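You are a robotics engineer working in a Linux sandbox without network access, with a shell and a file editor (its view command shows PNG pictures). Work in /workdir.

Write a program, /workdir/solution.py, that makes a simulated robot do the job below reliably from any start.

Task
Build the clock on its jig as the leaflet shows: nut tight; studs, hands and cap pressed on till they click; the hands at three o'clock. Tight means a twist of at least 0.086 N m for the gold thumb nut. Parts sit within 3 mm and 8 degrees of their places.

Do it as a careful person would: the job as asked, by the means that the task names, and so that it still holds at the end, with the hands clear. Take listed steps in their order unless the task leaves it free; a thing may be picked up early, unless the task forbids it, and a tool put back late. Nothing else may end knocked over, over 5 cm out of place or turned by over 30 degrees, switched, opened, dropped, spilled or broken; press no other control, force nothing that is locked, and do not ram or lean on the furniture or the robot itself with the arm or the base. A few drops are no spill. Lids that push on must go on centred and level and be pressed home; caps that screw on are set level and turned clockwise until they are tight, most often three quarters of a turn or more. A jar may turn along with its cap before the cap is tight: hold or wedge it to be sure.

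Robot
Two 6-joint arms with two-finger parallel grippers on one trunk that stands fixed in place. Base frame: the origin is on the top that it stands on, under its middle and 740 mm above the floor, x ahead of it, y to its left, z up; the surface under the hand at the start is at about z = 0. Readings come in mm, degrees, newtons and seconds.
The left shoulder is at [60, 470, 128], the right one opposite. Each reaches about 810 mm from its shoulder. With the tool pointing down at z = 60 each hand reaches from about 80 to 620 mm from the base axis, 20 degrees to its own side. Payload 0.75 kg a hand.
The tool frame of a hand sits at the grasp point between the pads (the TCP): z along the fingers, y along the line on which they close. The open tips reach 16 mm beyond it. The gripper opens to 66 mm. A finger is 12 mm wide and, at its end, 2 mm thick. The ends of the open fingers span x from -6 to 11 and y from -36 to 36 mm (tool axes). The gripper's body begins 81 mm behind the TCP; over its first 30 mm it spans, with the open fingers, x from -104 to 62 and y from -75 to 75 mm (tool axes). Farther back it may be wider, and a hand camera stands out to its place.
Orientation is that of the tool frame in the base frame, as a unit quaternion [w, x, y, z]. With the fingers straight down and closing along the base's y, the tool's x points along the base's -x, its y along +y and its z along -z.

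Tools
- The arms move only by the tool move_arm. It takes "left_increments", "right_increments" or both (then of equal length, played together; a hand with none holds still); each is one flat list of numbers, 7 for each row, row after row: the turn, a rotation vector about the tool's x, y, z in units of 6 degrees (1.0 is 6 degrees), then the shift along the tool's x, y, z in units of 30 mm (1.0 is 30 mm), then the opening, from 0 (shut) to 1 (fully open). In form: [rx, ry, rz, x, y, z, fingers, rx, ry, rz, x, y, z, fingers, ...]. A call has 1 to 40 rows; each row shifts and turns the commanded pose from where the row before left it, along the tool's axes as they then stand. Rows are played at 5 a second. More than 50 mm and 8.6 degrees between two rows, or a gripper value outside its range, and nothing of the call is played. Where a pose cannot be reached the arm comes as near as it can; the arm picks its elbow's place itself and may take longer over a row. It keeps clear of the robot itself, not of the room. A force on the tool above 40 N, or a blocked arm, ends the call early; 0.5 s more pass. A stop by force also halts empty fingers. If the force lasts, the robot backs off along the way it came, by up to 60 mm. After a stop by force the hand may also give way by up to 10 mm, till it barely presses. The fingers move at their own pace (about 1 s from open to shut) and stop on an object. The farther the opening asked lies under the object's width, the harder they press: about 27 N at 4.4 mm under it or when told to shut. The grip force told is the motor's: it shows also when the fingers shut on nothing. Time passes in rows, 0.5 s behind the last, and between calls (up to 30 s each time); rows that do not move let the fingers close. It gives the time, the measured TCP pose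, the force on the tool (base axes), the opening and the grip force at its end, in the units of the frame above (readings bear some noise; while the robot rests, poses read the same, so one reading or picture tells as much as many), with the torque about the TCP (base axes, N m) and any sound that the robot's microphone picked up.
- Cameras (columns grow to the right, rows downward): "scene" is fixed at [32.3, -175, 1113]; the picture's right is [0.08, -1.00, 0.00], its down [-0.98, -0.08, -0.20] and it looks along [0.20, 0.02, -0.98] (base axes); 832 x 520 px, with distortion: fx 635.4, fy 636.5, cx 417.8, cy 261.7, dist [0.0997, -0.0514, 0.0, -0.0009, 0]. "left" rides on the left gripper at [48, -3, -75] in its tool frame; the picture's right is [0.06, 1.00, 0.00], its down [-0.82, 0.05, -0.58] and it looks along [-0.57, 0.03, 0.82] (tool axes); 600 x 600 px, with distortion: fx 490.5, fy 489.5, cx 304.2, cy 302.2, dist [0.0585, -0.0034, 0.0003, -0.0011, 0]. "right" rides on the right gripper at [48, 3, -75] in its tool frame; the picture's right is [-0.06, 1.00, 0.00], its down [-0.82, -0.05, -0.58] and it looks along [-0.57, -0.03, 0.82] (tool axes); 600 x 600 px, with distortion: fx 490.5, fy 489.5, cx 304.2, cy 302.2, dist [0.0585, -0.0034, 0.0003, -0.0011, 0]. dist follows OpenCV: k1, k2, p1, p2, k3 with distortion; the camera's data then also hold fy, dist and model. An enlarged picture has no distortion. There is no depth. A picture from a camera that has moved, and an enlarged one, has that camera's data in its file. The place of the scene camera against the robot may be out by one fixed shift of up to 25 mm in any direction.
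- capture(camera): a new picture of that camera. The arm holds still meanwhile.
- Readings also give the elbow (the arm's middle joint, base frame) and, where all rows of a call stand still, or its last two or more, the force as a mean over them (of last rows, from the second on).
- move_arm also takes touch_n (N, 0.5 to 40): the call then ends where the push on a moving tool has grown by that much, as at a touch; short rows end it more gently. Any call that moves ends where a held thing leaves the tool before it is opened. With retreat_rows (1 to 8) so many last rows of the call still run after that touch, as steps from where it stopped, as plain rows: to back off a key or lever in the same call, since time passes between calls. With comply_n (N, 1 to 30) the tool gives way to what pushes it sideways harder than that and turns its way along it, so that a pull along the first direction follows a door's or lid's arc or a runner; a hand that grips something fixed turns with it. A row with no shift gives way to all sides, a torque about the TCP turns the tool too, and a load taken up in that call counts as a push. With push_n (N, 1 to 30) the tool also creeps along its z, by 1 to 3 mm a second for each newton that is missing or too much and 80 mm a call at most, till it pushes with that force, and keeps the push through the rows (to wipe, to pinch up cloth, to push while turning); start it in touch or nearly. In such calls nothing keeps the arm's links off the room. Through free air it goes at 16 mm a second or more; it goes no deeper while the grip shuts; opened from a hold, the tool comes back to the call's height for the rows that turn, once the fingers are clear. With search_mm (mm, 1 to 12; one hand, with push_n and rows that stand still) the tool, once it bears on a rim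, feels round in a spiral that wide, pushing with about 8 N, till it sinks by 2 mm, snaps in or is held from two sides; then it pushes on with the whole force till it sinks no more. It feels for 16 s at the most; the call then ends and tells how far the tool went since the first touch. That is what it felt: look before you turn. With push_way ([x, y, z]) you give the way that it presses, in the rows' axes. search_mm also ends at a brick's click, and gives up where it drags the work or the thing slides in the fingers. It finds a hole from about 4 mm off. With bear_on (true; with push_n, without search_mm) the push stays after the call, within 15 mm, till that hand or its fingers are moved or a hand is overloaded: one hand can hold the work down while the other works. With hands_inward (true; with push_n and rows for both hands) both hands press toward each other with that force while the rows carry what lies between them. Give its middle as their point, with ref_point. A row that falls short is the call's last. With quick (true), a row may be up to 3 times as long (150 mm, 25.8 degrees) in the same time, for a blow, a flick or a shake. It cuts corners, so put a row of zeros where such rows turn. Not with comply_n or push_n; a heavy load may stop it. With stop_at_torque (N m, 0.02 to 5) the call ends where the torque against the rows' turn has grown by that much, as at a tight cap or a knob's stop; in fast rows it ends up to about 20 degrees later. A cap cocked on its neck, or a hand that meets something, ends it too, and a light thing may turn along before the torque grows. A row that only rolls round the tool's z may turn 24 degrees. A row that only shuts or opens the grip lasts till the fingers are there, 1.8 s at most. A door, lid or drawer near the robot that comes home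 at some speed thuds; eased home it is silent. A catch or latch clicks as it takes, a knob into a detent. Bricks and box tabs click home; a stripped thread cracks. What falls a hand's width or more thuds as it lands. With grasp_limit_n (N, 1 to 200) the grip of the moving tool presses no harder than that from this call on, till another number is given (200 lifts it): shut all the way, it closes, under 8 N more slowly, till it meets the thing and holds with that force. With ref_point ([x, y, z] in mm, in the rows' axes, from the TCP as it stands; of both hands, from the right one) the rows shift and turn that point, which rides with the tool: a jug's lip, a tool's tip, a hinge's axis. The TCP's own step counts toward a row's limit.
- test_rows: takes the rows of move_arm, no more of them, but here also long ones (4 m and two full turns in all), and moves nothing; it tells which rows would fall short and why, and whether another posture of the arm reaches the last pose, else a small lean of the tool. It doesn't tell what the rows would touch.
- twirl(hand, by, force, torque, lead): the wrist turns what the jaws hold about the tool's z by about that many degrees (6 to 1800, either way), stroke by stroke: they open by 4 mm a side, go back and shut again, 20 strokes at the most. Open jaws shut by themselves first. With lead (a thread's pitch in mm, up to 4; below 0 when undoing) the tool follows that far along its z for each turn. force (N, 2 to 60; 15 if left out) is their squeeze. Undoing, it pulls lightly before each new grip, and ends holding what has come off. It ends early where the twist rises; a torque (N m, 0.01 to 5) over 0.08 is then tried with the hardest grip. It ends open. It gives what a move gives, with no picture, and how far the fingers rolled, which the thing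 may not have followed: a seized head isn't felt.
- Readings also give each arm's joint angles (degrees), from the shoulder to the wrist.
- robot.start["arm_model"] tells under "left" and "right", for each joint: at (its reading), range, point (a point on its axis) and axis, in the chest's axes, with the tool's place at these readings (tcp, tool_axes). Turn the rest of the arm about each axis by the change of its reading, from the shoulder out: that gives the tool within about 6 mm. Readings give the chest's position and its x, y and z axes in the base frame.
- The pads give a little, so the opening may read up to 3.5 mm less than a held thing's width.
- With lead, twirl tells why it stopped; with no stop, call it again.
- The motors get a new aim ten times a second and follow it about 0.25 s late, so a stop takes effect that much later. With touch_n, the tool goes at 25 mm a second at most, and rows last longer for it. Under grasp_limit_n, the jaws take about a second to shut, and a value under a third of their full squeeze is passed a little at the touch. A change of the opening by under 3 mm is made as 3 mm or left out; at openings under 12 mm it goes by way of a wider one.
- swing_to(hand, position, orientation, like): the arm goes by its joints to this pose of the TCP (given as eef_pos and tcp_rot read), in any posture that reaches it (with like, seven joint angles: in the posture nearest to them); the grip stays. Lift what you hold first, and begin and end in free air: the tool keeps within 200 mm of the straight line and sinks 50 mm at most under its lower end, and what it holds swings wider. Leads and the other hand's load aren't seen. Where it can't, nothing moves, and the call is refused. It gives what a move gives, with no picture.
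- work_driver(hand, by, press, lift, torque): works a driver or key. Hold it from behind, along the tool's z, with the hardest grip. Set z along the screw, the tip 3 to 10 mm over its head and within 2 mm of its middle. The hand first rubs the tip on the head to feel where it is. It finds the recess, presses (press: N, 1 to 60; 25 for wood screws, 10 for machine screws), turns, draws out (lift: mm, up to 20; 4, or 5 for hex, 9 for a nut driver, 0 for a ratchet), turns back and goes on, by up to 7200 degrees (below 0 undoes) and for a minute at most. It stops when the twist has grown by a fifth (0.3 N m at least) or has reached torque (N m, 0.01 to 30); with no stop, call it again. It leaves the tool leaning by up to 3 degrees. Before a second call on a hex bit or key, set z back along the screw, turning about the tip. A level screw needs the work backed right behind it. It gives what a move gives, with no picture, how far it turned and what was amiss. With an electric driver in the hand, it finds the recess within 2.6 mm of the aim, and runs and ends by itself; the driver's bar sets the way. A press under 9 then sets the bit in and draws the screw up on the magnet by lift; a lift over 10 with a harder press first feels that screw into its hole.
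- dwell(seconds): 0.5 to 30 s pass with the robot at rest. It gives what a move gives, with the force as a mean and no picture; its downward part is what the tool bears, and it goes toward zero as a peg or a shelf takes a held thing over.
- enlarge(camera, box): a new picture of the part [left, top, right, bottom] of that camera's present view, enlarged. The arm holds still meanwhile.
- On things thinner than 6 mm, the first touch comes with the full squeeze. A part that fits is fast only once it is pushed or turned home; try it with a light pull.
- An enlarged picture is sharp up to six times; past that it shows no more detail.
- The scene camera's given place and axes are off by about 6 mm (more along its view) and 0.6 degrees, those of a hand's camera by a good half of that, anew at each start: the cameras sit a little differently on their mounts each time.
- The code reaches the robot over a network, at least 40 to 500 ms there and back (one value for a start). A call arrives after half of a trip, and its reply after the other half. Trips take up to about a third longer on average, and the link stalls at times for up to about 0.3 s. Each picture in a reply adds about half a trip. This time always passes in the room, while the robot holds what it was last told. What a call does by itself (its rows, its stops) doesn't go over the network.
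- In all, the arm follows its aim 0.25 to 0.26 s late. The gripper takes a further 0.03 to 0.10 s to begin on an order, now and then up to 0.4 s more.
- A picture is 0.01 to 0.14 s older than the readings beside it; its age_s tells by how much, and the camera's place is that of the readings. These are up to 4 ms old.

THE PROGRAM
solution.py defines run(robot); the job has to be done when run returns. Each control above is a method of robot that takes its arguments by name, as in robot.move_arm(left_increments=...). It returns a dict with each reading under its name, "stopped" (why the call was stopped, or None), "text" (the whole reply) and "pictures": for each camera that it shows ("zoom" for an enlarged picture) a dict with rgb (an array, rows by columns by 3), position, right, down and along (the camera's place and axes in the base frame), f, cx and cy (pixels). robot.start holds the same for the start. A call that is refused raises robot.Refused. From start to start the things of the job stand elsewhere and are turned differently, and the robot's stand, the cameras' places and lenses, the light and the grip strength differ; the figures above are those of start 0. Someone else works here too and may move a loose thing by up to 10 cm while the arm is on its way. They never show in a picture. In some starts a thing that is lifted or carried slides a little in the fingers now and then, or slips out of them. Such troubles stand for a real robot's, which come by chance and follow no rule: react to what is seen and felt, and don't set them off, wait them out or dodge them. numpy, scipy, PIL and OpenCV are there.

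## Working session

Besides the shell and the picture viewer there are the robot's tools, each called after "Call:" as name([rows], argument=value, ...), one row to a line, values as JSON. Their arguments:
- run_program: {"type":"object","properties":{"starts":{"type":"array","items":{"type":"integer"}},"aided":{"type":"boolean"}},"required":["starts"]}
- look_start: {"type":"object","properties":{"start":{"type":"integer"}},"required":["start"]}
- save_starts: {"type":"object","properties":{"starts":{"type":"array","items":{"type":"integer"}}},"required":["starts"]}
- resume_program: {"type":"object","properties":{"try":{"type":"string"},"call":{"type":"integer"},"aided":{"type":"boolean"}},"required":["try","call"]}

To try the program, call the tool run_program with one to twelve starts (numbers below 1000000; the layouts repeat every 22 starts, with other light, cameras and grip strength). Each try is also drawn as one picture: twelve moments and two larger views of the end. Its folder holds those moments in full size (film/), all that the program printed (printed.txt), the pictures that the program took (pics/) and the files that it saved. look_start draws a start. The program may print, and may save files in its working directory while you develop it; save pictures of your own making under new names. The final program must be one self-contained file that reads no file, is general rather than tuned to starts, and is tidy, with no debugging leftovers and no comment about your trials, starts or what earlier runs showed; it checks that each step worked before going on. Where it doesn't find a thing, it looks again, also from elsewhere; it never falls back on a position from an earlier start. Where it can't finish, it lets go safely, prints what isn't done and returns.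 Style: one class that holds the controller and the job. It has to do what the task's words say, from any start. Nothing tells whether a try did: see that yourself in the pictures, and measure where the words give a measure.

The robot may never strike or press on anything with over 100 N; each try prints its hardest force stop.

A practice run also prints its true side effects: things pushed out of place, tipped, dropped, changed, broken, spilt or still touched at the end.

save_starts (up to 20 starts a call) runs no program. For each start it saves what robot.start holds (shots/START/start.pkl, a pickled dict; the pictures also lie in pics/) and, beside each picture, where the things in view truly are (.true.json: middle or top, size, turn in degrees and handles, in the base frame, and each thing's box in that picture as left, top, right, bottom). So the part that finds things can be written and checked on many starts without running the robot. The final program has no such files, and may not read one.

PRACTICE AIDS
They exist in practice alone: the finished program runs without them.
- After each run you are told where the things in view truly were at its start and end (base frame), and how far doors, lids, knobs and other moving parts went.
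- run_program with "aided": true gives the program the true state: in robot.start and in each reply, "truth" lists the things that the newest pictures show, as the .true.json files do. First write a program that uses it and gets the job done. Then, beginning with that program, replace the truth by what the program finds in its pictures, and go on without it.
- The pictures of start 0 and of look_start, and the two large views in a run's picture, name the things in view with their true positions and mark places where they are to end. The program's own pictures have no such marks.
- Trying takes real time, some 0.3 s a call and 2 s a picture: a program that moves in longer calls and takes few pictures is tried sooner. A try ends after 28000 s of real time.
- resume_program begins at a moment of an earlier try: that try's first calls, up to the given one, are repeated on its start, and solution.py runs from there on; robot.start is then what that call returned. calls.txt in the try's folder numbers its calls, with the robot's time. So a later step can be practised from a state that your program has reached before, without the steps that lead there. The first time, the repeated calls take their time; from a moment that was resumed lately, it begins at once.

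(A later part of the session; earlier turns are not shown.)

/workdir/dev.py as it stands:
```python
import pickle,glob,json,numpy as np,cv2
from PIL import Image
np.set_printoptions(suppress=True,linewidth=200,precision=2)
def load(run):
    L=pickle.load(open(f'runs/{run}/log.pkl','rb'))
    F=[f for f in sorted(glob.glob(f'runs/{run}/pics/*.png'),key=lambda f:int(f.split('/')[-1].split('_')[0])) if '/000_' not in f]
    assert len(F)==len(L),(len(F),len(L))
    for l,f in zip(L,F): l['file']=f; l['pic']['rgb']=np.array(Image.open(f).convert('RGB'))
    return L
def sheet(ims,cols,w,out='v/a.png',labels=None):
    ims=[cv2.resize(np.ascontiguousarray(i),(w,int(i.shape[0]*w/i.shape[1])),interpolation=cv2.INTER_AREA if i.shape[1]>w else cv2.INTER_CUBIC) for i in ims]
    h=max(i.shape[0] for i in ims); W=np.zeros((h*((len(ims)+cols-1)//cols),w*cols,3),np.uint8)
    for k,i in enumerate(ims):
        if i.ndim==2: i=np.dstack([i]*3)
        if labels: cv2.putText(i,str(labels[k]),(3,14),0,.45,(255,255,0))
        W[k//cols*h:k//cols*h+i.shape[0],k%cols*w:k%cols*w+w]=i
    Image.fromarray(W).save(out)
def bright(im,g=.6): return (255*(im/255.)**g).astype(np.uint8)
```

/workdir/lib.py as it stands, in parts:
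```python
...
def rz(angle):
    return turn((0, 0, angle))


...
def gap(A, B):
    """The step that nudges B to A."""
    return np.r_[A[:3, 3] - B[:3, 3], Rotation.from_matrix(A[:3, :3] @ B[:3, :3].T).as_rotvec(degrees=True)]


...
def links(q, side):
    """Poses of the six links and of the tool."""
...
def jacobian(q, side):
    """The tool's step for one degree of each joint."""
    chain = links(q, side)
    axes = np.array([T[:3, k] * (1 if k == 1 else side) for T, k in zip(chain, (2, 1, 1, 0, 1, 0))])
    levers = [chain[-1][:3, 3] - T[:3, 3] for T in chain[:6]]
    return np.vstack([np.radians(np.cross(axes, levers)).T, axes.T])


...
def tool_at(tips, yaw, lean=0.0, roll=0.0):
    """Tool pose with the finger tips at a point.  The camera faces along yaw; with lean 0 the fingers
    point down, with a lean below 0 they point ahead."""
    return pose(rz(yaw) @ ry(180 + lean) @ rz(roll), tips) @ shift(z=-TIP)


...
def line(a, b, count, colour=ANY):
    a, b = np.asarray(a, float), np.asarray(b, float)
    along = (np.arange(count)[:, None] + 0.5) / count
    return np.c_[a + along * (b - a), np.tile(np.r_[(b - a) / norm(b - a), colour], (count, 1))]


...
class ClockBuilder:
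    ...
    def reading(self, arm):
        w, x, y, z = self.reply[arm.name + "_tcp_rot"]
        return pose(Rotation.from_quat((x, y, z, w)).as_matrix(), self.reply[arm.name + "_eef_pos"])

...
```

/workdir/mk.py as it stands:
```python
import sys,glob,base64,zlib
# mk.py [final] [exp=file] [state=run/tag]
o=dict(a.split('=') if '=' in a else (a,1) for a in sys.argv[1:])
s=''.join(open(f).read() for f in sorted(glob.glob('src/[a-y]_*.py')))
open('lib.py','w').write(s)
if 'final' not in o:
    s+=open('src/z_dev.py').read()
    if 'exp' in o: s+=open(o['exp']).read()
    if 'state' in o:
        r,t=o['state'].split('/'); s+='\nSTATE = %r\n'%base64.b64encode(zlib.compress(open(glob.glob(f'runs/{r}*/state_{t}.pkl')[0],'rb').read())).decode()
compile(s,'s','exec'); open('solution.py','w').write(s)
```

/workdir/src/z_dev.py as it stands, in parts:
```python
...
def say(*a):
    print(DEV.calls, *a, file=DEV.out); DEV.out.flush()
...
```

Call:
run_program(starts=[0,1,8])

```text
start 0: the program ran to its end; ended at 129 s after 157 calls; force stops 0; side effects: none; picture: runs/010_start0/film.png
truly, at the start (base frame, mm): clock movement middle [436.0, 119.0, 30.0], turned -3.0 degrees; poured dial middle [261.0, -19.0, 43.0], turned -41.0 degrees; rubber washer middle [340.0, -316.0, 22.0], turned 98.0 degrees; steel washer middle [347.0, -369.0, 21.0], turned 98.0 degrees; gold thumb nut middle [354.0, -421.0, 16.0], turned 98.0 degrees; gold stud middle [261.0, -472.0, 14.0], turned 98.0 degrees; gold stud middle [300.0, -418.0, 14.0], turned 98.0 degrees; gold stud middle [203.0, -383.0, 14.0], turned 98.0 degrees; gold stud middle [209.0, -430.0, 14.0], turned 98.0 degrees; pearl stud middle [196.0, -335.0, 14.0], turned 98.0 degrees;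 pearl stud middle [248.0, -376.0, 14.0], turned 98.0 degrees; pearl stud middle [216.0, -478.0, 14.0], turned 98.0 degrees; pearl stud middle [288.0, -323.0, 14.0], turned 98.0 degrees; pearl stud middle [255.0, -424.0, 14.0], turned 98.0 degrees; pearl stud middle [307.0, -465.0, 14.0], turned 98.0 degrees; pearl stud middle [294.0, -370.0, 14.0], turned 98.0 degrees
truly, at the end (base frame, mm): clock movement middle [436.0, 119.0, 30.0], turned -3.0 degrees; poured dial middle [261.0, -19.0, 43.0], turned -41.0 degrees; rubber washer middle [340.0, -316.0, 22.0], turned 98.0 degrees; steel washer middle [347.0, -369.0, 21.0], turned 98.0 degrees; gold thumb nut middle [354.0, -421.0, 16.0], turned 98.0 degrees; gold stud middle [261.0, -472.0, 14.0], turned 98.0 degrees; gold stud middle [300.0, -418.0, 14.0], turned 98.0 degrees; gold stud middle [209.0, -430.0, 14.0], turned 98.0 degrees; pearl stud middle [216.0, -478.0, 14.0], turned 98.0 degrees; pearl stud middle [255.0, -424.0, 14.0], turned 98.0 degrees; pearl stud middle [307.0, -465.0, 14.0], turned 98.0 degrees; pearl stud middle [294.0, -370.0, 14.0], turned 98.0 degrees; short hour hand middle [397.0, -326.0, 15.0], turned -82.0 degrees; long minute hand middle [440.0, -420.0, 15.0], turned 8.0 degrees; black end cap middle [390.0, -460.0, 16.0], turned 98.0 degrees; blue tile middle [383.0, 208.0, 5.0], turned -178.0 degrees

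start 1: the program ran to its end; ended at 127 s after 157 calls; force stops 0; side effects: none; picture: runs/010_start1/film.png
truly, at the start (base frame, mm): clock movement middle [426.0, 31.0, 30.0], turned -1.0 degrees; poured dial middle [265.0, 35.0, 43.0], turned -68.0 degrees; rubber washer middle [353.0, -338.0, 22.0], turned 93.0 degrees; steel washer middle [356.0, -392.0, 21.0], turned 93.0 degrees; gold thumb nut middle [358.0, -444.0, 16.0], turned 93.0 degrees; gold stud middle [261.0, -486.0, 14.0], turned 93.0 degrees; gold stud middle [305.0, -436.0, 14.0], turned 93.0 degrees; gold stud middle [211.0, -392.0, 14.0], turned 93.0 degrees; gold stud middle [213.0, -440.0, 14.0], turned 93.0 degrees; pearl stud middle [209.0, -344.0, 14.0], turned 93.0 degrees; pearl stud middle [257.0, -390.0, 14.0], turned 93.0 degrees; pearl stud middle [215.0, -488.0, 14.0], turned 93.0 degrees; pearl stud middle [300.0, -340.0, 14.0], turned 93.0 degrees; pearl stud middle [259.0, -438.0, 14.0], turned 93.0 degrees; pearl stud middle [307.0, -484.0, 14.0], turned 93.0 degrees; pearl stud middle [303.0, -388.0, 14.0], turned 93.0 degrees
truly, at the end (base frame, mm): poured dial middle [265.0, 35.0, 43.0], turned -68.0 degrees; rubber washer middle [353.0, -338.0, 22.0], turned 93.0 degrees; steel washer middle [356.0, -392.0, 21.0], turned 93.0 degrees; gold thumb nut middle [358.0, -444.0, 16.0], turned 93.0 degrees; gold stud middle [261.0, -486.0, 14.0], turned 93.0 degrees; gold stud middle [305.0, -436.0, 14.0], turned 93.0 degrees; pearl stud middle [215.0, -488.0, 14.0], turned 93.0 degrees; pearl stud middle [307.0, -484.0, 14.0], turned 93.0 degrees; short hour hand middle [409.0, -354.0, 15.0], turned -87.0 degrees; long minute hand middle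 [443.0, -451.0, 15.0], turned 3.0 degrees; black end cap middle [390.0, -487.0, 16.0], turned 93.0 degrees; blue tile middle [433.0, 208.0, 5.0], turned -178.0 degrees; gold tile middle [348.0, 208.0, 5.0], turned 88.0 degrees; black thumb nut middle [508.0, 210.0, 6.0], turned 90.0 degrees; teal tile middle [263.0, 208.0, 5.0], turned 178.0 degrees; studded base middle [348.0, 530.0, 22.0], turned -90.0 degrees

start 8: the program ran to its end; ended at 126 s after 157 calls; force stops 0; side effects: none; picture: runs/010_start8/film.png
truly, at the start (base frame, mm): clock movement middle [407.0, 14.0, 30.0], turned -19.0 degrees; poured dial middle [190.0, 42.0, 43.0], turned -72.0 degrees; rubber washer middle [351.0, -325.0, 22.0], turned 92.0 degrees; steel washer middle [353.0, -379.0, 21.0], turned 92.0 degrees; gold thumb nut middle [355.0, -431.0, 16.0], turned 92.0 degrees; gold stud middle [257.0, -473.0, 14.0], turned 92.0 degrees; gold stud middle [301.0, -423.0, 14.0], turned 92.0 degrees; gold stud middle [208.0, -379.0, 14.0], turned 92.0 degrees; gold stud middle [209.0, -426.0, 14.0], turned 92.0 degrees; pearl stud middle [206.0, -331.0, 14.0], turned 92.0 degrees; pearl stud middle [254.0, -377.0, 14.0], turned 92.0 degrees; pearl stud middle [211.0, -474.0, 14.0], turned 92.0 degrees; pearl stud middle [298.0, -327.0, 14.0], turned 92.0 degrees; pearl stud middle [255.0, -425.0, 14.0], turned 92.0 degrees; pearl stud middle [303.0, -471.0, 14.0], turned 92.0 degrees; pearl stud middle [300.0, -375.0, 14.0], turned 92.0 degrees
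truly, at the end (base frame, mm): clock movement middle [407.0, 14.0, 30.0], turned -19.0 degrees; poured dial middle [190.0, 42.0, 43.0], turned -72.0 degrees; rubber washer middle [351.0, -325.0, 22.0], turned 92.0 degrees; steel washer middle [353.0, -379.0, 21.0], turned 92.0 degrees; gold thumb nut middle [355.0, -431.0, 16.0], turned 92.0 degrees; gold stud middle [257.0, -473.0, 14.0], turned 92.0 degrees; gold stud middle [301.0, -423.0, 14.0], turned 92.0 degrees; gold stud middle [208.0, -379.0, 14.0], turned 92.0 degrees; gold stud middle [209.0, -426.0, 14.0], turned 92.0 degrees; pearl stud middle [206.0, -331.0, 14.0], turned 92.0 degrees; pearl stud middle [254.0, -377.0, 14.0], turned 92.0 degrees; pearl stud middle [211.0, -474.0, 14.0], turned 92.0 degrees; pearl stud middle [298.0, -327.0, 14.0], turned 92.0 degrees; pearl stud middle [255.0, -425.0, 14.0], turned 92.0 degrees; pearl stud middle [303.0, -471.0, 14.0], turned 92.0 degrees; pearl stud middle [300.0, -375.0, 14.0], turned 92.0 degrees
```

```bash
cd /workdir && tail -8 runs/010_start0/out.txt; python3 - <<'E'
from dev import *; from lib import *
ims=[]
for s in (0,1,8):
    D=pickle.load(open(f'runs/010_start{s}/fr.pkl','rb'))
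    for j in range(6):
        im=np.full((330,300,3),255,np.uint8)
        for y in np.arange(-3,3.1,.5): cv2.line(im,(0,int(130-y*60)),(300,int(130-y*60)),(0,0,0) if y==0 else (210,210,210))
        for k,col in enumerate(((255,0,0),(0,160,0),(0,0,255))):
            e=[(d[1]-d[2])[j] for d in D if d[0]==k]
            cv2.polylines(im,[np.array([(5+5.5*i,130-y*60) for i,y in enumerate(e)],np.int32)],False,col,1,cv2.LINE_AA)
        cv2.putText(im,f's{s} j{j+1}',(5,320),0,.5,(0,0,0)); ims.append(im)
sheet(ims,6,300)
E
```

```text
right_moment: [-0.01, 0.26, -0.01]
right_gripper_width: 66.1
right_gripper_force: 0.1
right_joint angles: [24.1, -11.9, 0.0, 105.4, -0.1, 86.9, 4.5]
right_elbow: [57.0, -471.1, 434.0]
chest position: [-0.1, -0.2, 127.9]
chest axes: [[1.0, 0.0, 0.0], [0.0, 1.0, 0.0], [0.0, 0.0, 1.0]] [-0.8  -0.2  -0.4  -0.29  0.3  -0.55]
157 MARK end cpu 1
```

View /workdir/v/a.png

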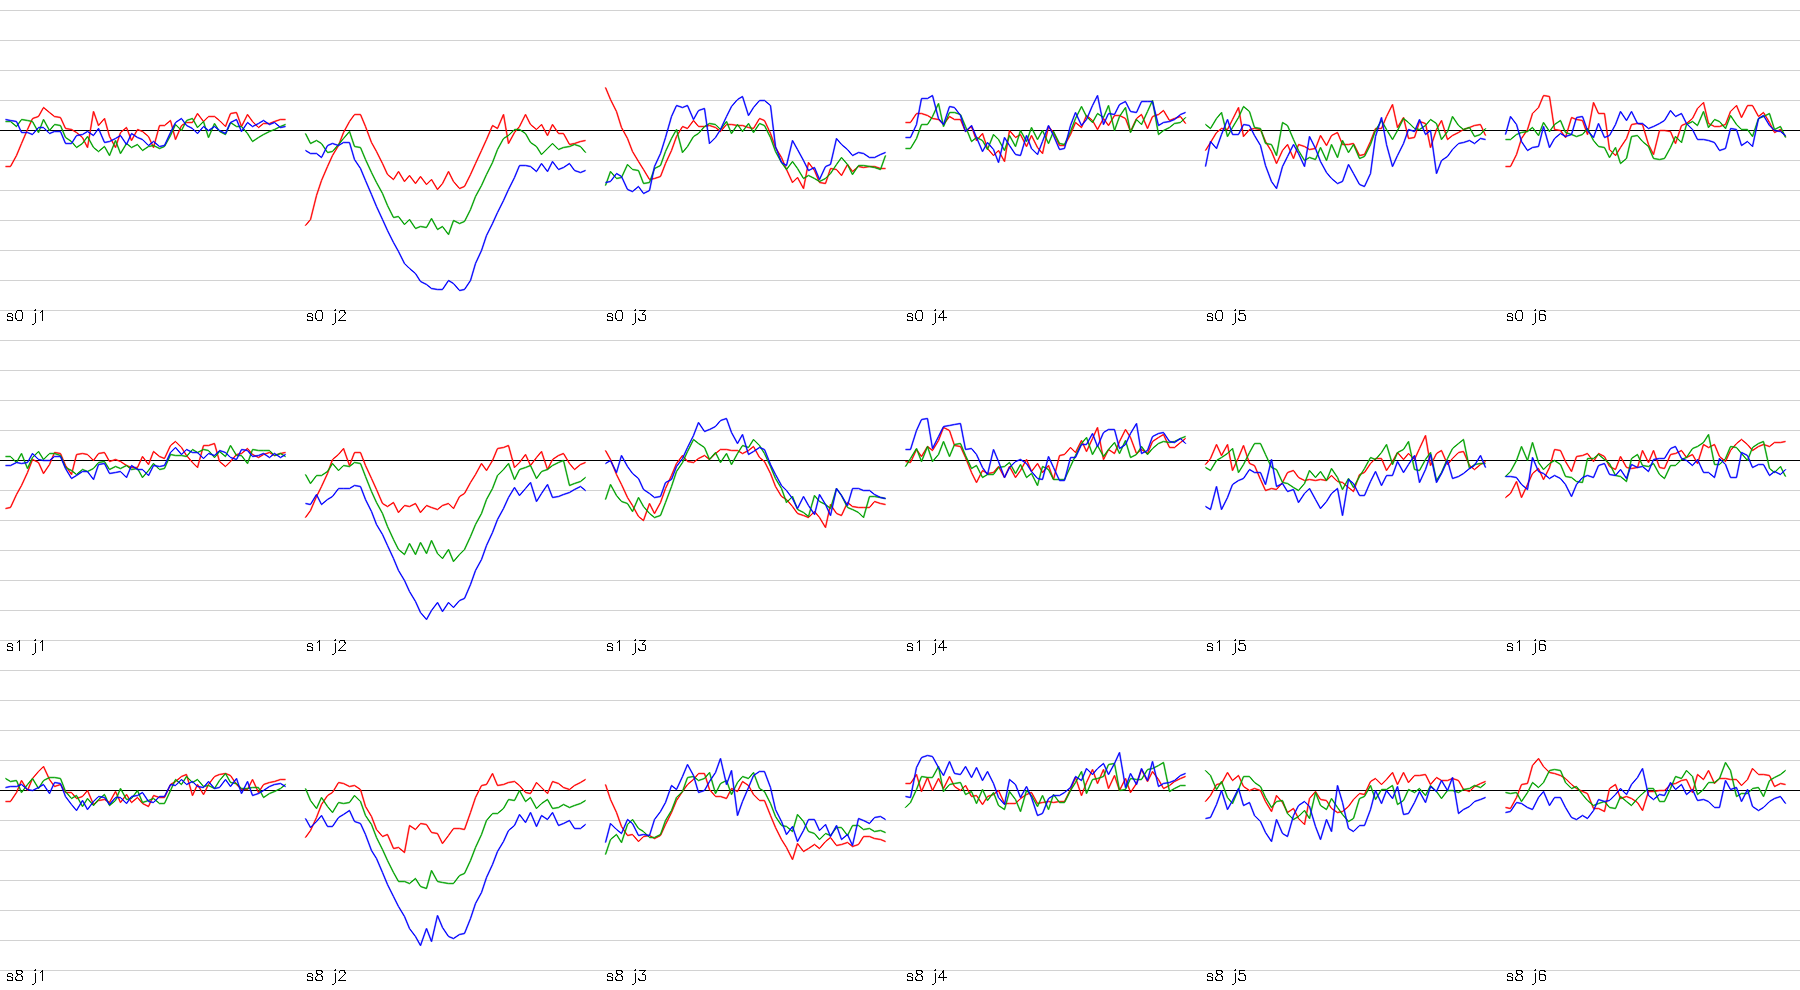

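```bash
cd /workdir && python3 - <<'E'
from dev import *; from lib import *
D=pickle.load(open(f'runs/010_start0/fr.pkl','rb')); D=[d for d in D if d[0]==1]
for a,d in zip(D,D[1:]):
    k,c,q,F,M=d; J=jacobian(q,1); tau=J.T@np.r_[np.array(F)*180/np.pi/1000,M]
    print('%5.2f'%(c-a[1])[0],'dq',(q-a[2]),'e',gap(links(q,1)[-1],links(c,1)[-1])[:3].round(1),'c-q',(c-q)[:3],'tau',tau[:3].round(1))
E
```

```text
 0.00 dq [-0.    0.16 -0.24 -0.    0.06 -0.  ] e [-2.2 -2.2 -5. ] c-q [ 0.14 -0.22 -0.69] tau [0.5 1.  3.5]
 0.20 dq [ 0.29  0.15 -0.08  0.03  0.04  0.12] e [-2.2 -2.2 -5.3] c-q [ 0.06 -0.17 -0.81] tau [-0.1  0.6  2.9]
 0.20 dq [ 0.08  0.25 -0.22 -0.03  0.1   0.17] e [-0.8 -3.  -5.5] c-q [ 0.17 -0.22 -0.79] tau [0.1 0.5 2.8]
 0.20 dq [ 0.22  0.35 -0.42  0.21  0.61  0.19] e [-1.1 -3.1 -5.4] c-q [ 0.15 -0.37 -0.57] tau [0.  0.8 3.2]
 0.20 dq [ 0.21  0.18 -0.1   0.05  0.04  0.13] e [-0.8 -3.3 -5.7] c-q [ 0.14 -0.35 -0.67] tau [-0.   0.6  3.1]
 0.20 dq [ 0.38  0.08 -0.19 -0.01  0.04  0.34] e [-0.8 -2.6 -5. ] c-q [-0.04 -0.24 -0.67] tau [0.1 0.6 3.2]
 0.20 dq [-0.01  0.09  0.02  0.58  0.02 -0.02] e [-0.9 -3.  -5.4] c-q [ 0.17 -0.13 -0.89] tau [-0.2  0.5  3.3]
 0.20 dq [ 0.37  0.09 -0.22 -0.04  0.29  0.34] e [-1.4 -3.  -4.5] c-q [-0.   -0.02 -0.87] tau [0.  0.1 1.1]
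 0.20 dq [ 0.11  0.44 -0.43  0.21  0.46  0.08] e [-0.7 -3.2 -5. ] c-q [ 0.09 -0.27 -0.64] tau [-0.2  0.8  3. ]
 0.00 dq [ 0.01  0.02 -0.05  0.03  0.03 -0.05] e [-0.7 -2.9 -4.9] c-q [ 0.08 -0.29 -0.59] tau [-0.2  0.4  3.2]
-0.20 dq [-0.    0.01 -0.03  0.    0.05  0.  ] e [-2.1 -1.3 -5.1] c-q [-0.12 -0.5  -0.35] tau [-0.3  0.2  2.2]
-0.20 dq [-0.13  0.   -0.01  0.05 -0.18 -0.17] e [-2.4  0.2 -5.5] c-q [-0.18 -0.7  -0.15] tau [ 0.2 -0.2  0. ]
-0.20 dq [-0.08 -0.03  0.05 -0.27 -0.03 -0.16] e [-2.6  0.8 -5.8] c-q [-0.3  -0.87  0.01] tau [ 0.  -0.1 -0.6]
-0.20 dq [-0.28 -0.01  0.58 -0.14 -0.74 -0.23] e [-2.3  0.6 -9. ] c-q [-0.22 -1.06 -0.37] tau [-0.4  0.2 -2.6]
-0.20 dq [-0.31  0.01  0.11 -0.06 -0.16 -0.3 ] e [ -1.9   0.7 -10. ] c-q [-0.11 -1.27 -0.28] tau [ 0.3  0.1 -2.6]
-0.20 dq [-0.02 -0.01  0.03 -0.45  0.03 -0.01] e [ -2.2   1.  -10.4] c-q [-0.3  -1.45 -0.11] tau [-0.1 -0.1 -3.2]
-0.20 dq [-0.14 -0.21  0.16 -0.12 -0.01 -0.11] e [ -3.    1.2 -10.1] c-q [-0.35 -1.44 -0.06] tau [ 0.5  0.4 -3. ]
-0.20 dq [-0.27 -0.06  0.08 -0.02 -0.04 -0.18] e [ -3.    1.3 -10.4] c-q [-0.28 -1.58  0.06] tau [ 0.   0.5 -3. ]
-0.20 dq [-0.05 -0.29  0.14 -0.46 -0.26 -0.02] e [-2.7  1.7 -9.5] c-q [-0.43 -1.5   0.12] tau [ 0.1 -0.1 -3.6]
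-0.20 dq [-0.45 -0.05  0.23 -0.   -0.17 -0.37] e [ -2.2   0.9 -10.7] c-q [-0.18 -1.65  0.09] tau [-0.1  0.1 -3.6]
-0.20 dq [ 0.01 -0.24  0.29 -0.47 -0.4   0.06] e [ -2.3   1.4 -10.8] c-q [-0.39 -1.6   0.  ] tau [ 0.1 -0.1 -3.6]
-0.20 dq [-0.36 -0.17  0.05 -0.01  0.02 -0.28] e [ -2.    1.1 -10.3] c-q [-0.23 -1.63  0.15] tau [ 0.1  0.3 -3.5]
-0.20 dq [-0.14 -0.35  0.41 -0.43 -0.46 -0.57] e [ -1.8   0.7 -10.3] c-q [-0.29 -1.48 -0.06] tau [-0.  -0.2 -3.5]
-0.20 dq [-0.25 -0.03  0.04  0.    0.02 -0.23] e [ -2.    1.  -10.7] c-q [-0.24 -1.65  0.1 ] tau [-0.2 -0.1 -3.7]
-0.20 dq [-0.09 -0.25  0.32 -0.35 -0.48 -0.1 ] e [ -1.9   1.5 -10.9] c-q [-0.35 -1.6  -0.02] tau [ 0.3  0.  -3.5]
-0.20 dq [-0.27 -0.05  0.07  0.   -0.01 -0.11] e [ -2.1   1.7 -11.3] c-q [-0.28 -1.75  0.11] tau [ 0.3  0.1 -3.1]
-0.20 dq [-0.22 -0.45  0.34 -0.39 -0.33 -0.  ] e [ -1.7   0.9 -10.3] c-q [-0.26 -1.5  -0.03] tau [ 0.4  0.2 -3.2]
-0.20 dq [-0.15 -0.15  0.06 -0.01  0.04 -0.18] e [ -2.5   1.5 -10. ] c-q [-0.31 -1.55  0.1 ] tau [ 0.5  0.  -3.5]
 0.00 dq [-0.03 -0.02  0.03  0.01 -0.04 -0.02] e [ -2.4   1.4 -10. ] c-q [-0.28 -1.53  0.07] tau [ 0.2 -0.4 -3.6]
 0.20 dq [ 0.01  0.    0.   -0.02  0.    0.01] e [-1.2 -0.3 -9.6] c-q [-0.09 -1.33 -0.13] tau [-0.   0.1 -2.2]
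 0.20 dq [ 0.02 -0.03  0.03 -0.01 -0.03  0.01] e [-0.1 -1.9 -9.3] c-q [ 0.09 -1.11 -0.36] tau [-0.1  0.7 -0.8]
 0.20 dq [ 0.3   0.03 -0.02 -0.    0.04  0.3 ] e [-0.4 -2.2 -9. ] c-q [-0.   -0.93 -0.54] tau [-0.3  0.9  0. ]
 0.20 dq [ 0.03  0.   -0.09  0.38  0.35 -0.09] e [-0.8 -3.4 -8.3] c-q [ 0.16 -0.74 -0.65] tau [-0.1  0.8  1.3]
 0.20 dq [ 0.18  0.   -0.33  0.3   0.36  0.15] e [-0.9 -3.2 -6.3] c-q [ 0.18 -0.54 -0.53] tau [-0.4  1.1  2.8]
 0.20 dq [ 0.35 -0.01 -0.08  0.04  0.06  0.27] e [-1.3 -3.  -5.5] c-q [ 0.04 -0.33 -0.64] tau [-0.1  0.4  3.1]
 0.20 dq [ 0.09  0.01 -0.04  0.26 -0.   -0.04] e [-1.  -3.5 -5. ] c-q [ 0.15 -0.14 -0.8 ] tau [0.1 0.4 2.3]
 0.20 dq [ 0.48  0.15 -0.24  0.01  0.26  0.47] e [-1.9 -2.6 -4.5] c-q [-0.13 -0.09 -0.76] tau [-0.1  0.1  2.7]
 0.20 dq [-0.04  0.11 -0.16  0.62  0.31  0.08] e [-2.2 -3.2 -4. ] c-q [ 0.1  0.  -0.8] tau [0.2 0.5 3.2]
 0.20 dq [ 0.33  0.2  -0.14 -0.04  0.21  0.22] e [-2.4 -3.3 -4.3] c-q [-0.03  0.   -0.86] tau [0.1 0.6 3.1]
 0.20 dq [ 0.25  0.25 -0.24  0.05  0.13  0.32] e [-1.9 -3.1 -4.5] c-q [-0.07 -0.05 -0.82] tau [-0.1  0.9  3.4]
 0.20 dq [-0.01  0.35 -0.29  0.61  0.11 -0.01] e [-1.4 -2.6 -5. ] c-q [ 0.13 -0.2  -0.72] tau [0.  0.6 3.1]
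 0.20 dq [ 0.27  0.27 -0.34 -0.02  0.26  0.34] e [-0.8 -2.4 -4.8] c-q [ 0.07 -0.27 -0.58] tau [-0.3  0.8  3.3]
 0.20 dq [ 0.21  0.34 -0.31  0.28  0.48  0.28] e [-1.3 -2.4 -5.1] c-q [ 0.05 -0.42 -0.47] tau [-0.1  0.7  3.3]
 0.20 dq [ 0.32  0.1  -0.09 -0.01  0.07  0.21] e [-1.5 -2.4 -5. ] c-q [-0.07 -0.31 -0.57] tau [0.1 0.4 2.2]
 0.20 dq [ 0.33  0.11 -0.03  0.02 -0.05  0.31] e [-1.7 -2.3 -5.3] c-q [-0.2  -0.22 -0.75] tau [0.1 0.9 3.4]
 0.05 dq [-0.03  0.16 -0.2   0.62  0.2  -0.24] e [-2.5 -1.1 -5.2] c-q [-0.12 -0.33 -0.6 ] tau [0.  0.6 3.4]
 0.05 dq [ 0.01  0.02 -0.05 -0.02  0.11  0.01] e [-2.3 -1.6 -5. ] c-q [-0.08 -0.3  -0.6 ] tau [0.3 0.6 3.1]
 0.05 dq [-0.    0.02 -0.04  0.    0.02 -0.  ] e [-1.9 -1.9 -4.8] c-q [-0.03 -0.27 -0.61] tau [0.2 0.3 1.1]
 0.05 dq [ 0.01  0.02 -0.03 -0.01  0.2   0.32] e [-1.9 -2.7 -4.7] c-q [ 0.01 -0.24 -0.63] tau [0.1 0.5 2.4]
 0.05 dq [-0.    0.09 -0.02  0.02  0.01 -0.  ] e [-1.6 -3.  -5.2] c-q [ 0.06 -0.28 -0.66] tau [0.  0.6 3.2]
 0.05 dq [ 0.02  0.15 -0.29 -0.03 -0.04  0.24] e [-0.3 -2.3 -4.7] c-q [ 0.09 -0.38 -0.42] tau [0.4 0.9 3.4]
```

```bash
cd /workdir && python3 - <<'E'
from dev import *; from lib import *
for s,kk,n in ((0,0,14),(1,0,8),(8,2,52)):
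  D=pickle.load(open(f'runs/010_start{s}/fr.pkl','rb')); D=[d for d in D if d[0]==kk]; print()
  for a,d in zip(D[:1]+D,D[:n]):
    k,c,q,F,M=d; J=jacobian(q,1); R=rz(-q[0]); e=gap(links(q,1)[-1],links(c,1)[-1])
    print('%5.2f'%(c-a[1])[0],'dq',(q-a[2]).round(1),'e',(R@e[:3]).round(1),(R@e[3:]).round(1),'F',(R@F).round().astype(int),(R@M).round(1))
E
```

```text
 0.00 dq [0. 0. 0. 0. 0. 0.] e [ 2.8  1.9 -2.4] [-0.1  1.2  0. ] F [7 1 2] [-0.1  0.2  0. ]
 0.00 dq [ 0.  -0.1  0.2  0.  -0.1  0. ] e [ 2.1  1.9 -3. ] [-0.1  1.2  0. ] F [7 1 2] [-0.1  0.3 -0. ]
 0.20 dq [ 0.  -0.2  0.   0.   0.  -0. ] e [ 1.6  0.6 -2.6] [-0.3  0.8  0.1] F [8 0 1] [-0.1 -0.   0. ]
 0.20 dq [ 0.  -0.1  0.1  0.2  0.1 -0.1] e [ 0.5 -0.1 -2.9] [-0.3  0.8  0.2] F [ 5 -1  0] [-0.1 -0.3  0. ]
 0.20 dq [-0.  -0.  -0.   0.2  0.2  0.1] e [-0.5 -0.8 -3. ] [-0.2  0.8  0.1] F [ 3  0 -1] [-0.1 -0.3  0. ]
 0.20 dq [ 0.   0.   0.   0.3  0.  -0.1] e [-1.  -1.3 -3.4] [-0.2  0.6  0.1] F [-1 -1 -4] [-0.1 -0.3  0.1]
 0.20 dq [ 0.2  0.  -0.   0.2  0.   0.1] e [-1.1 -1.4 -3.6] [-0.2  0.4  0.2] F [ 0 -1 -3] [-0.1 -0.3  0.1]
 0.20 dq [ 0.1 -0.  -0.1  0.3  0.7 -0. ] e [-3.6 -1.7 -3.5] [-0.1  0.8  0.2] F [-6  0 -3] [-0.1 -0.2  0. ]
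 0.20 dq [ 0.3  0.  -0.   0.1  0.1  0.2] e [-4.  -1.9 -3.5] [-0.2  0.6  0.3] F [-5 -1 -5] [-0.1 -0.3  0. ]
 0.20 dq [ 0.3  0.1 -0.2  0.3  0.2  0.7] e [-3.9 -1.4 -3.1] [-0.2  0.5 -0.2] F [-6 -1 -5] [-0.1 -0.3  0. ]
 0.00 dq [ 0. -0. -0.  0.  0.  0.] e [-3.8 -1.4 -2.9] [-0.2  0.5 -0.2] F [-6 -1 -4] [-0.1 -0.3  0. ]
-0.20 dq [-0.   0.  -0.  -0.   0.  -0.1] e [-3.4  0.  -2.5] [ 0.   0.7 -0.2] F [-5  1 -2] [-0.1 -0.2 -0. ]
-0.20 dq [-0.2  0.1 -0.  -0.3 -0.  -0.5] e [-2.8 -0.2 -2.4] [-0.   0.9  0.2] F [-2  0  0] [ 0.1  0.2 -0. ]
-0.20 dq [-0.2 -0.1 -0.   0.   0.  -0.2] e [-2.4  0.7 -1.8] [0.2 1.  0.2] F [2 1 1] [ 0.1  0.3 -0. ]

 0.00 dq [0. 0. 0. 0. 0. 0.] e [ 0.8  3.1 -2.7] [0.  0.9 0.2] F [8 1 3] [-0.   0.2  0. ]
 0.00 dq [-0.  -0.1  0.2  0.  -0.1 -0.1] e [ 0.4  3.  -3.1] [0.  0.8 0.2] F [7 1 3] [-0.1  0.3  0. ]
 0.20 dq [-0. -0.  0. -0. -0. -0.] e [-0.1  1.6 -3.5] [-0.2  0.6  0.3] F [7 0 3] [-0.1  0.2 -0. ]
 0.20 dq [ 0.   0.  -0.   0.3  0.4  0.5] e [-1.6  1.3 -3.7] [-0.1  0.8 -0.2] F [-2  0 -3] [-0.1 -0.2  0. ]
 0.20 dq [-0. -0.  0.  0.  0. -0.] e [-2.1 -0.  -4. ] [-0.2  0.6 -0.1] F [-3  0 -3] [-0.1 -0.3  0. ]
 0.20 dq [-0.  -0.  -0.1  0.3  0.6  0. ] e [-4.3 -0.5 -3.7] [-0.2  0.9 -0.2] F [-7  0 -5] [-0.1 -0.3  0. ]
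 0.20 dq [ 0.2  0.1 -0.   0.  -0.   0.1] e [-4.5 -1.  -4.4] [-0.3  0.8 -0. ] F [-6  0 -4] [-0.1 -0.1  0.1]
 0.20 dq [ 0.4  0.1 -0.1 -0.  -0.   0.4] e [-4.1 -1.  -4.3] [-0.5  0.6  0. ] F [-7 -1 -4] [-0.1 -0.2  0. ]

 0.00 dq [0. 0. 0. 0. 0. 0.] e [ -4.   -0.3 -13. ] [ 0.3  1.8 -0.4] F [-14   1  -1] [ 0.1  0.2 -0. ]
 0.00 dq [-0.   0.1 -0.3  0.  -0.  -0. ] e [ -2.9  -0.4 -12.3] [ 0.3  1.6 -0.4] F [-16  -1  -1] [ 0.1  0.2 -0. ]
 0.20 dq [ 0.2  0.1 -0.1 -0.3 -0.   0.1] e [ -2.7  -1.6 -11.5] [-0.2  1.4 -0.2] F [-16  -1  -1] [ 0.1  0.1 -0. ]
 0.20 dq [ 0.2  0.1 -0.1  0.  -0.   0.2] e [ -2.3  -2.5 -10.2] [-0.4  1.1 -0.2] F [-15  -1  -1] [-0.  0. -0.]
 0.20 dq [ 0.3  0.4 -0.4  0.2  0.5  0.3] e [ -2.4  -1.5 -11.4] [-0.4  1.4 -0.2] F [-16   0  -2] [-0.1 -0.2  0. ]
 0.20 dq [ 0.2  0.2 -0.1  0.2  0.1  0.2] e [ -2.2  -1.4 -11.5] [-0.4  1.3 -0.2] F [-14   0  -1] [-0.1 -0.   0. ]
 0.20 dq [ 0.2  0.1  0.   0.4 -0.  -0. ] e [ -2.4  -1.4 -10.9] [-0.3  1.2 -0.1] F [-14  -1   0] [-0.  0.  0.]
 0.20 dq [ 0.1  0.1 -0.2  0.3  0.5  0.1] e [ -3.1  -1.7 -10.7] [-0.2  1.4 -0.1] F [-17   0  -2] [-0.1 -0.2  0.1]
 0.20 dq [ 0.4  0.1 -0.2 -0.   0.1  0.4] e [ -3.   -0.6 -10. ] [-0.3  1.3 -0.1] F [-10   0   0] [-0.   0.1  0. ]
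 0.20 dq [ 0.   0.4 -0.5  0.4  0.4  0.1] e [ -2.8  -2.2 -10.5] [-0.2  1.4 -0.2] F [-19   0  -3] [-0.1 -0.2 -0. ]
 0.00 dq [ 0.   0.  -0.1  0.   0.1  0. ] e [ -2.6  -2.1 -10.3] [-0.2  1.4 -0.2] F [-17  -1  -2] [-0.1 -0.2  0. ]
-0.20 dq [ 0.  -0.   0.  -0.3 -0.  -0. ] e [ -2.6   0.2 -11.7] [-0.2  1.7 -0.1] F [-7  0  0] [0.1 0.2 0. ]
-0.20 dq [-0.1  0.1 -0.1 -0.  -0.1 -0. ] e [ -2.1   2.2 -13. ] [ 0.1  1.8 -0.1] F [-14   0  -2] [-0.1 -0.2  0. ]
-0.20 dq [-0.1 -0.1  0.3 -0.4 -0.6 -0.2] e [ -1.2   2.9 -14.2] [-0.1  1.6 -0. ] F [10  0  3] [ 0.1  0.2 -0. ]
-0.20 dq [-0.4  0.  -0.   0.   0.  -0.3] e [ -1.2   1.6 -15.7] [ 0.1  1.8 -0.2] F [ 3  1 -1] [-0.1 -0.2  0. ]
-0.20 dq [-0.   0.   0.  -0.3 -0.1 -0.2] e [ -0.6   3.  -16.8] [-0.   1.9 -0. ] F [8 1 1] [ 0.1  0.2 -0. ]
-0.20 dq [-0.3 -0.   0.4 -0.  -0.6 -0.3] e [ -0.3   1.9 -19.7] [ 0.1  1.9 -0.1] F [15  1  1] [-0.   0.2 -0. ]
-0.20 dq [-0.3 -0.   0.5  0.  -0.4 -0.4] e [ -0.8   1.5 -23.4] [ 0.2  2.2 -0. ] F [13  0  1] [-0.   0.1 -0. ]
-0.20 dq [-0.2 -0.   0.2 -0.1 -0.3 -0.2] e [ -0.5   2.  -24.9] [ 0.4  2.3 -0.1] F [19  0  0] [ 0.1  0.2 -0. ]
-0.20 dq [-0.1  0.   0.1 -0.6 -0.1 -0.2] e [ -0.1   2.4 -26.3] [-0.1  2.4  0.1] F [20  0 -1] [ 0.1 -0.1 -0. ]
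-0.20 dq [-0.3 -0.1  0.  -0.1  0.1 -0.3] e [ -0.5   1.1 -27.4] [-0.   2.7  0. ] F [21  0 -1] [ 0.1  0.2 -0. ]
-0.20 dq [-0.2 -0.  -0.   0.   0.  -0.3] e [ -0.3   1.6 -28.1] [0.1 2.9 0.1] F [18  1 -2] [-0.  0.  0.]
-0.20 dq [-0.1 -0.5  0.6 -0.4 -0.5 -0.1] e [ -0.7   2.3 -27.2] [-0.   2.7  0.1] F [22  0  0] [ 0.1  0.2 -0. ]
-0.20 dq [-0.3  0.  -0.  -0.  -0.  -0.4] e [ -0.5   1.4 -28.5] [0.1 2.9 0.1] F [13  1 -2] [-0.1 -0.1  0. ]
-0.20 dq [-0.2 -0.6  0.9  0.1 -1.  -0.3] e [ -0.8   2.1 -27.3] [0.3 2.5 0.2] F [22  1  0] [-0.   0.3 -0. ]
-0.20 dq [-0.2 -0.  -0.  -0.2  0.1 -0.3] e [ -0.8   1.4 -28.4] [0.2 2.7 0.3] F [ 8  0 -4] [ 0.1 -0.2  0. ]
-0.20 dq [-0.1 -0.  -0.  -0.5  0.2  0.3] e [ -1.1   2.4 -29.4] [0.2 3.  0. ] F [ 8  1 -4] [ 0.  -0.2  0. ]
-0.20 dq [-0.2 -0.2  0.  -0.3 -0.1 -0.1] e [ -0.5   2.5 -28.4] [0.2 2.9 0. ] F [18  0 -1] [ 0.1  0.2 -0.1]
-0.20 dq [-0.3 -0.3  0.1 -0.2 -0.3 -0.3] e [  0.1   1.4 -26.9] [ 0.1  2.7 -0. ] F [22  1  1] [ 0.1  0.2 -0.1]
 0.00 dq [ 0.  -0.   0.  -0.1  0.   0. ] e [  0.    1.3 -26.7] [ 0.1  2.7 -0. ] F [21  1  0] [ 0.1  0.2 -0. ]
 0.20 dq [ 0.  -0.   0.1  0.1 -0.1 -0. ] e [ -0.3  -1.2 -25.3] [-0.1  2.4 -0. ] F [17  0 -1] [-0.1 -0.   0. ]
 0.20 dq [ 0.2 -0.1  0.2  0.  -0.1  0.3] e [ -0.7  -1.4 -24.3] [-0.2  2.2 -0. ] F [18  0 -1] [ 0.1  0.3 -0. ]
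 0.20 dq [ 0.1  0.  -0.   0.3  0.4  0.1] e [ -2.   -2.4 -24. ] [-0.2  2.4 -0.1] F [ 5 -1 -3] [-0.1 -0.1  0. ]
 0.20 dq [ 0.3 -0.   0.  -0.  -0.   0.4] e [ -2.1  -1.9 -22.2] [-0.3  2.2 -0.1] F [ 7  0 -1] [ 0.1  0.2 -0. ]
 0.20 dq [ 0.1 -0.  -0.3  0.3  0.3  0.1] e [ -2.1  -2.3 -19.2] [-0.3  2.  -0.1] F [-9 -1 -3] [-0.1 -0.2  0. ]
 0.20 dq [ 0.3 -0.   0.   0.1 -0.   0.4] e [ -2.4  -1.6 -18. ] [-0.2  1.8 -0.2] F [-3  0 -1] [-0.1  0.1  0. ]
 0.20 dq [ 0.2  0.  -0.4  0.1  0.7  0.2] e [ -3.1  -1.6 -15.7] [-0.3  1.9 -0.1] F [-13  -1  -4] [-0.1 -0.2  0. ]
 0.20 dq [ 0.1  0.  -0.4  0.4  0.2  0.2] e [ -2.5  -2.3 -12.3] [-0.1  1.6 -0.3] F [-16   0  -2] [-0.1 -0.2  0.1]
 0.20 dq [ 0.3  0.1 -0.2  0.   0.   0.3] e [ -2.   -1.4 -10.9] [-0.2  1.3 -0.2] F [-17  -1  -2] [ 0.1 -0.2  0. ]
 0.20 dq [ 0.2  0.  -0.   0.   0.   0.2] e [-2.2 -2.  -9.7] [-0.4  1.1 -0.2] F [-5  0  2] [-0.   0.2 -0. ]
 0.20 dq [ 0.1  0.3 -0.3  0.8  0.4 -0.3] e [ -2.3  -2.1 -11. ] [-0.1  1.3 -0.1] F [-17   1  -2] [-0.1 -0.2  0. ]
 0.20 dq [ 0.3  0.   0.  -0.  -0.1  0.4] e [-2.3 -1.4 -9.9] [-0.3  1.1 -0. ] F [-8  0  1] [ 0.   0.2 -0. ]
 0.20 dq [ 0.1  0.4 -0.4  0.4  0.3  0.2] e [ -1.9  -2.5 -11.6] [-0.1  1.2 -0.2] F [-17   0  -2] [-0.1 -0.2  0. ]
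 0.20 dq [ 0.5  0.   0.  -0.1  0.   0.4] e [ -2.2  -0.2 -10.6] [-0.2  1.1 -0.1] F [-12  -1  -1] [ 0.1 -0.   0. ]
 0.20 dq [ 0.   0.3 -0.3  0.4  0.4 -0. ] e [ -2.4  -2.  -11.3] [-0.2  1.3 -0.1] F [-15   0  -1] [-0.  -0.1  0. ]
 0.20 dq [ 0.4  0.1 -0.  -0.1 -0.   0.5] e [ -2.4  -0.1 -10.8] [-0.3  1.1 -0.1] F [-10   0   1] [0.1 0.2 0. ]
 0.05 dq [ 0.   0.3 -0.5  0.5  0.6  0.1] e [ -2.6   0.4 -11.2] [ 0.2  1.4 -0.2] F [-17   0  -2] [-0.1 -0.2  0. ]
 0.05 dq [ 0.  0. -0.  0. -0.  0.] e [ -2.6  -0.2 -10.8] [ 0.1  1.4 -0.2] F [-16   0  -1] [-0.1 -0.3  0. ]
 0.05 dq [-0.  -0.  -0.   0.   0.  -0.1] e [ -2.6  -0.9 -10.5] [-0.   1.3 -0.2] F [-13   1   0] [0. 0. 0.]
 0.05 dq [ 0.   0.2 -0.1  0.  -0.   0. ] e [ -2.   -1.5 -11.3] [-0.1  1.3 -0.2] F [-17   0  -2] [ 0.  -0.1 -0. ]
 0.05 dq [ 0.   0.  -0.1 -0.   0.   0. ] e [ -1.9  -1.9 -11. ] [-0.2  1.2 -0.2] F [-17   0  -2] [ 0.  -0.2 -0. ]
 0.05 dq [ 0.1 -0.  -0.   0.   0.   0.2] e [ -2.   -1.3 -10.4] [-0.1  1.2 -0.2] F [-7  1  0] [ 0.1  0.2 -0. ]
```

```bash
cd /workdir && cat > x2.py <<'E'
def main(self):
    arm = self.right; D = []
    T = tool_at((330, -190, 130), 46); x, y, z, w = Rotation.from_matrix(T[:3, :3]).as_quat()
    self.reply = self.robot.swing_to(hand='right', position=T[:3, 3].tolist(), orientation=[w, x, y, z])
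    self.reply = self.robot.dwell(seconds=2)
    def seq(axis, size, n, rows=1):
        o = []; f = []
        for i in range(n):
            a = self.reading(arm); r = [0.] * 6 + [1]; r[axis] = size / (6 if axis < 3 else 30)
            self.reply = self.robot.move_arm(right_increments=r * rows)
            o.append(gap(inv(a) @ self.reading(arm), np.eye(4))); f.append(a[:3, :3].T @ self.reply['right_contact_force'])
        o = np.array(o); say('rx ry rz x y z'.split()[axis], size, 'x%d' % rows, ' '.join('%.1f' % v for v in o[:, (axis + 3) % 6]), '| other', abs(o).max(0).round(1), *(('F', np.array(f)[:, 0].round().astype(int)) if axis == 3 else ()))
    seq(2, 3, 1); seq(2, .1, 20); seq(2, .3, 10); seq(2, .7, 6); seq(2, .1, 6, 3); seq(2, -.1, 14)
    seq(1, 3, 1); seq(1, .1, 20); seq(1, -.3, 16)
    seq(4, 6, 1); seq(4, .2, 20); seq(4, -.4, 20); seq(4, -1, 6)
    seq(3, 10, 1); seq(3, .2, 20); seq(3, -.5, 24); seq(3, -1, 6)
    seq(5, 10, 1); seq(5, .3, 12); seq(5, -1, 16)
E
python3 mk.py exp=x2.py
```

```text
(no output)
```

Call:
run_program(starts=[0])

```text
start 0: the program ran to its end; ended at 182 s after 223 calls; force stops 0; side effects: none; picture: runs/011_start0/film.png
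truly, at the start (base frame, mm): clock movement middle [436.0, 119.0, 30.0], turned -3.0 degrees; poured dial middle [261.0, -19.0, 43.0], turned -41.0 degrees; rubber washer middle [340.0, -316.0, 22.0], turned 98.0 degrees; steel washer middle [347.0, -369.0, 21.0], turned 98.0 degrees; gold thumb nut middle [354.0, -421.0, 16.0], turned 98.0 degrees; gold stud middle [261.0, -472.0, 14.0], turned 98.0 degrees; gold stud middle [300.0, -418.0, 14.0], turned 98.0 degrees; gold stud middle [203.0, -383.0, 14.0], turned 98.0 degrees; gold stud middle [209.0, -430.0, 14.0], turned 98.0 degrees; pearl stud middle [196.0, -335.0, 14.0], turned 98.0 degrees; pearl stud middle [248.0, -376.0, 14.0], turned 98.0 degrees; pearl stud middle [216.0, -478.0, 14.0], turned 98.0 degrees; pearl stud middle [288.0, -323.0, 14.0], turned 98.0 degrees; pearl stud middle [255.0, -424.0, 14.0], turned 98.0 degrees; pearl stud middle [307.0, -465.0, 14.0], turned 98.0 degrees; pearl stud middle [294.0, -370.0, 14.0], turned 98.0 degrees
truly, at the end (base frame, mm): clock movement middle [436.0, 119.0, 30.0], turned -3.0 degrees; poured dial middle [261.0, -19.0, 43.0], turned -41.0 degrees; steel washer middle [347.0, -369.0, 21.0], turned 98.0 degrees; gold thumb nut middle [354.0, -421.0, 16.0], turned 98.0 degrees; gold stud middle [203.0, -383.0, 14.0], turned 98.0 degrees; pearl stud middle [196.0, -335.0, 14.0], turned 98.0 degrees; pearl stud middle [248.0, -376.0, 14.0], turned 98.0 degrees; pearl stud middle [288.0, -323.0, 14.0], turned 98.0 degrees; pearl stud middle [307.0, -465.0, 14.0], turned 98.0 degrees; pearl stud middle [242.0, -329.0, 14.0], turned 98.0 degrees; short hour hand middle [397.0, -326.0, 15.0], turned -82.0 degrees; long minute hand middle [440.0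, -420.0, 15.0], turned 8.0 degrees; black end cap middle [390.0, -460.0, 16.0], turned 98.0 degrees; parts board middle [320.0, -391.0, 13.0], turned -82.0 degrees; clock leaflet middle [591.0, -173.0, 133.0], turned -90.0 degrees; gold handle middle [458.0, 412.0, 19.0], turned 90.0 degrees
```

```bash
cd /workdir && cat runs/011_start0/out.txt
```

```text
3 rz 3 x1 2.4 | other [0.1 0.  0.1 0.1 0.1 2.4]
23 rz 0.1 x1 0.3 -0.0 -0.0 0.4 0.0 0.0 0.4 0.0 0.0 0.3 0.0 0.0 0.4 0.0 0.0 0.5 -0.1 0.0 0.1 0.0 | other [0.4 0.2 0.4 0.  0.1 0.5]
33 rz 0.3 x1 0.4 0.2 0.3 0.1 0.5 0.5 0.4 0.2 0.0 0.3 | other [0.3 0.1 0.1 0.2 0.2 0.5]
39 rz 0.7 x1 1.1 0.8 0.5 0.6 1.0 0.6 | other [1.5 0.1 0.2 0.1 0.5 1.1]
45 rz 0.1 x3 0.0 0.5 0.1 0.6 0.2 0.0 | other [0.5 1.  0.1 0.4 0.3 0.6]
59 rz -0.1 x1 0.0 0.0 0.0 0.0 0.0 -0.0 -0.0 -0.0 -0.3 0.0 -0.1 0.0 -0.0 -0.2 | other [0.5 0.4 0.3 0.1 0.1 0.3]
60 ry 3 x1 2.6 | other [2.4 0.9 0.5 0.2 2.6 0.3]
80 ry 0.1 x1 0.2 0.3 0.0 0.0 0.2 -0.0 0.1 -0.0 -0.0 -0.0 0.6 -0.0 -0.0 0.3 -0.0 0.1 -0.0 0.1 -0.0 -0.0 | other [1.  0.4 0.9 0.1 0.6 0.1]
96 ry -0.3 x1 -0.0 -0.0 -0.4 -0.1 -0.0 -0.2 0.0 -0.2 -0.6 -0.0 -0.1 -0.6 -0.1 -0.6 -0.1 -0.0 | other [1.2 0.4 2.9 0.1 0.6 0.1]
97 y 6 x1 4.5 | other [0.4 4.5 0.2 0.  0.1 0.1]
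117 y 0.2 x1 0.9 0.8 -0.1 0.1 0.0 0.1 -0.1 0.0 0.5 0.1 -0.0 1.0 0.7 0.7 -0.1 0.1 -0.0 0.1 0.0 -0.0 | other [0.8 1.  0.3 0.1 0.3 0.1]
137 y -0.4 x1 0.0 0.1 -0.3 -0.0 -0.3 -0.0 -0.0 -0.1 -0.4 -0.3 -0.4 -0.6 -0.5 -1.3 -0.1 0.0 -0.1 0.0 -0.4 -0.6 | other [0.3 1.3 0.2 0.1 0.1 0.1]
143 y -1 x1 -0.9 -1.6 -0.6 -0.3 -0.6 -1.6 | other [0.3 1.6 0.4 0.1 0.1 0. ]
144 x 10 x1 9.1 | other [9.1 1.9 1.4 0.1 0.2 0. ] F [-11]
164 x 0.2 x1 0.5 1.0 0.1 -0.0 0.0 0.1 0.0 0.3 0.1 0.1 0.9 0.1 0.4 0.1 0.3 -0.0 -0.2 0.1 0.0 0.1 | other [1.  0.4 0.7 0.1 0.1 0. ] F [-13 -12  -9  -9  -9  -8  -9 -10 -11 -11 -13 -10 -12  -9  -9  -9 -12 -12 -10 -11]
188 x -0.5 x1 0.1 0.1 0.0 0.0 -0.1 0.2 -0.0 -0.1 -0.2 -1.1 -1.1 -0.5 -1.1 -0.2 -0.1 -0.5 -0.1 -0.8 -0.2 -0.5 -0.4 -0.1 -0.1 -1.5 | other [1.5 0.4 1.5 0.1 0.3 0. ] F [-10  -5  -2   1   1   3   3   5   5   6   8   9  10   8   9   9   9  10   9   9   9   9   9  10]
194 x -1 x1 -0.5 -1.3 -1.5 -0.3 -0.7 -1.0 | other [1.5 0.3 0.8 0.  0.  0. ] F [ 9  9 10 10 10 10]
195 z 10 x1 5.0 | other [3.7 0.2 5.  0.1 0.4 0. ]
207 z 0.3 x1 1.1 0.5 0.4 0.2 0.2 0.3 0.3 2.2 0.1 0.1 0.2 -0.0 | other [0.8 0.3 2.2 0.1 0.1 0.1]
223 z -1 x1 0.2 0.0 0.2 -0.1 -1.9 0.0 -0.1 -0.2 -0.1 -0.2 -0.7 -1.1 -1.1 -0.3 -0.6 -0.7 | other [0.7 0.4 1.9 0.1 0.3 0.1]
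223 MARK end cpu 1
```

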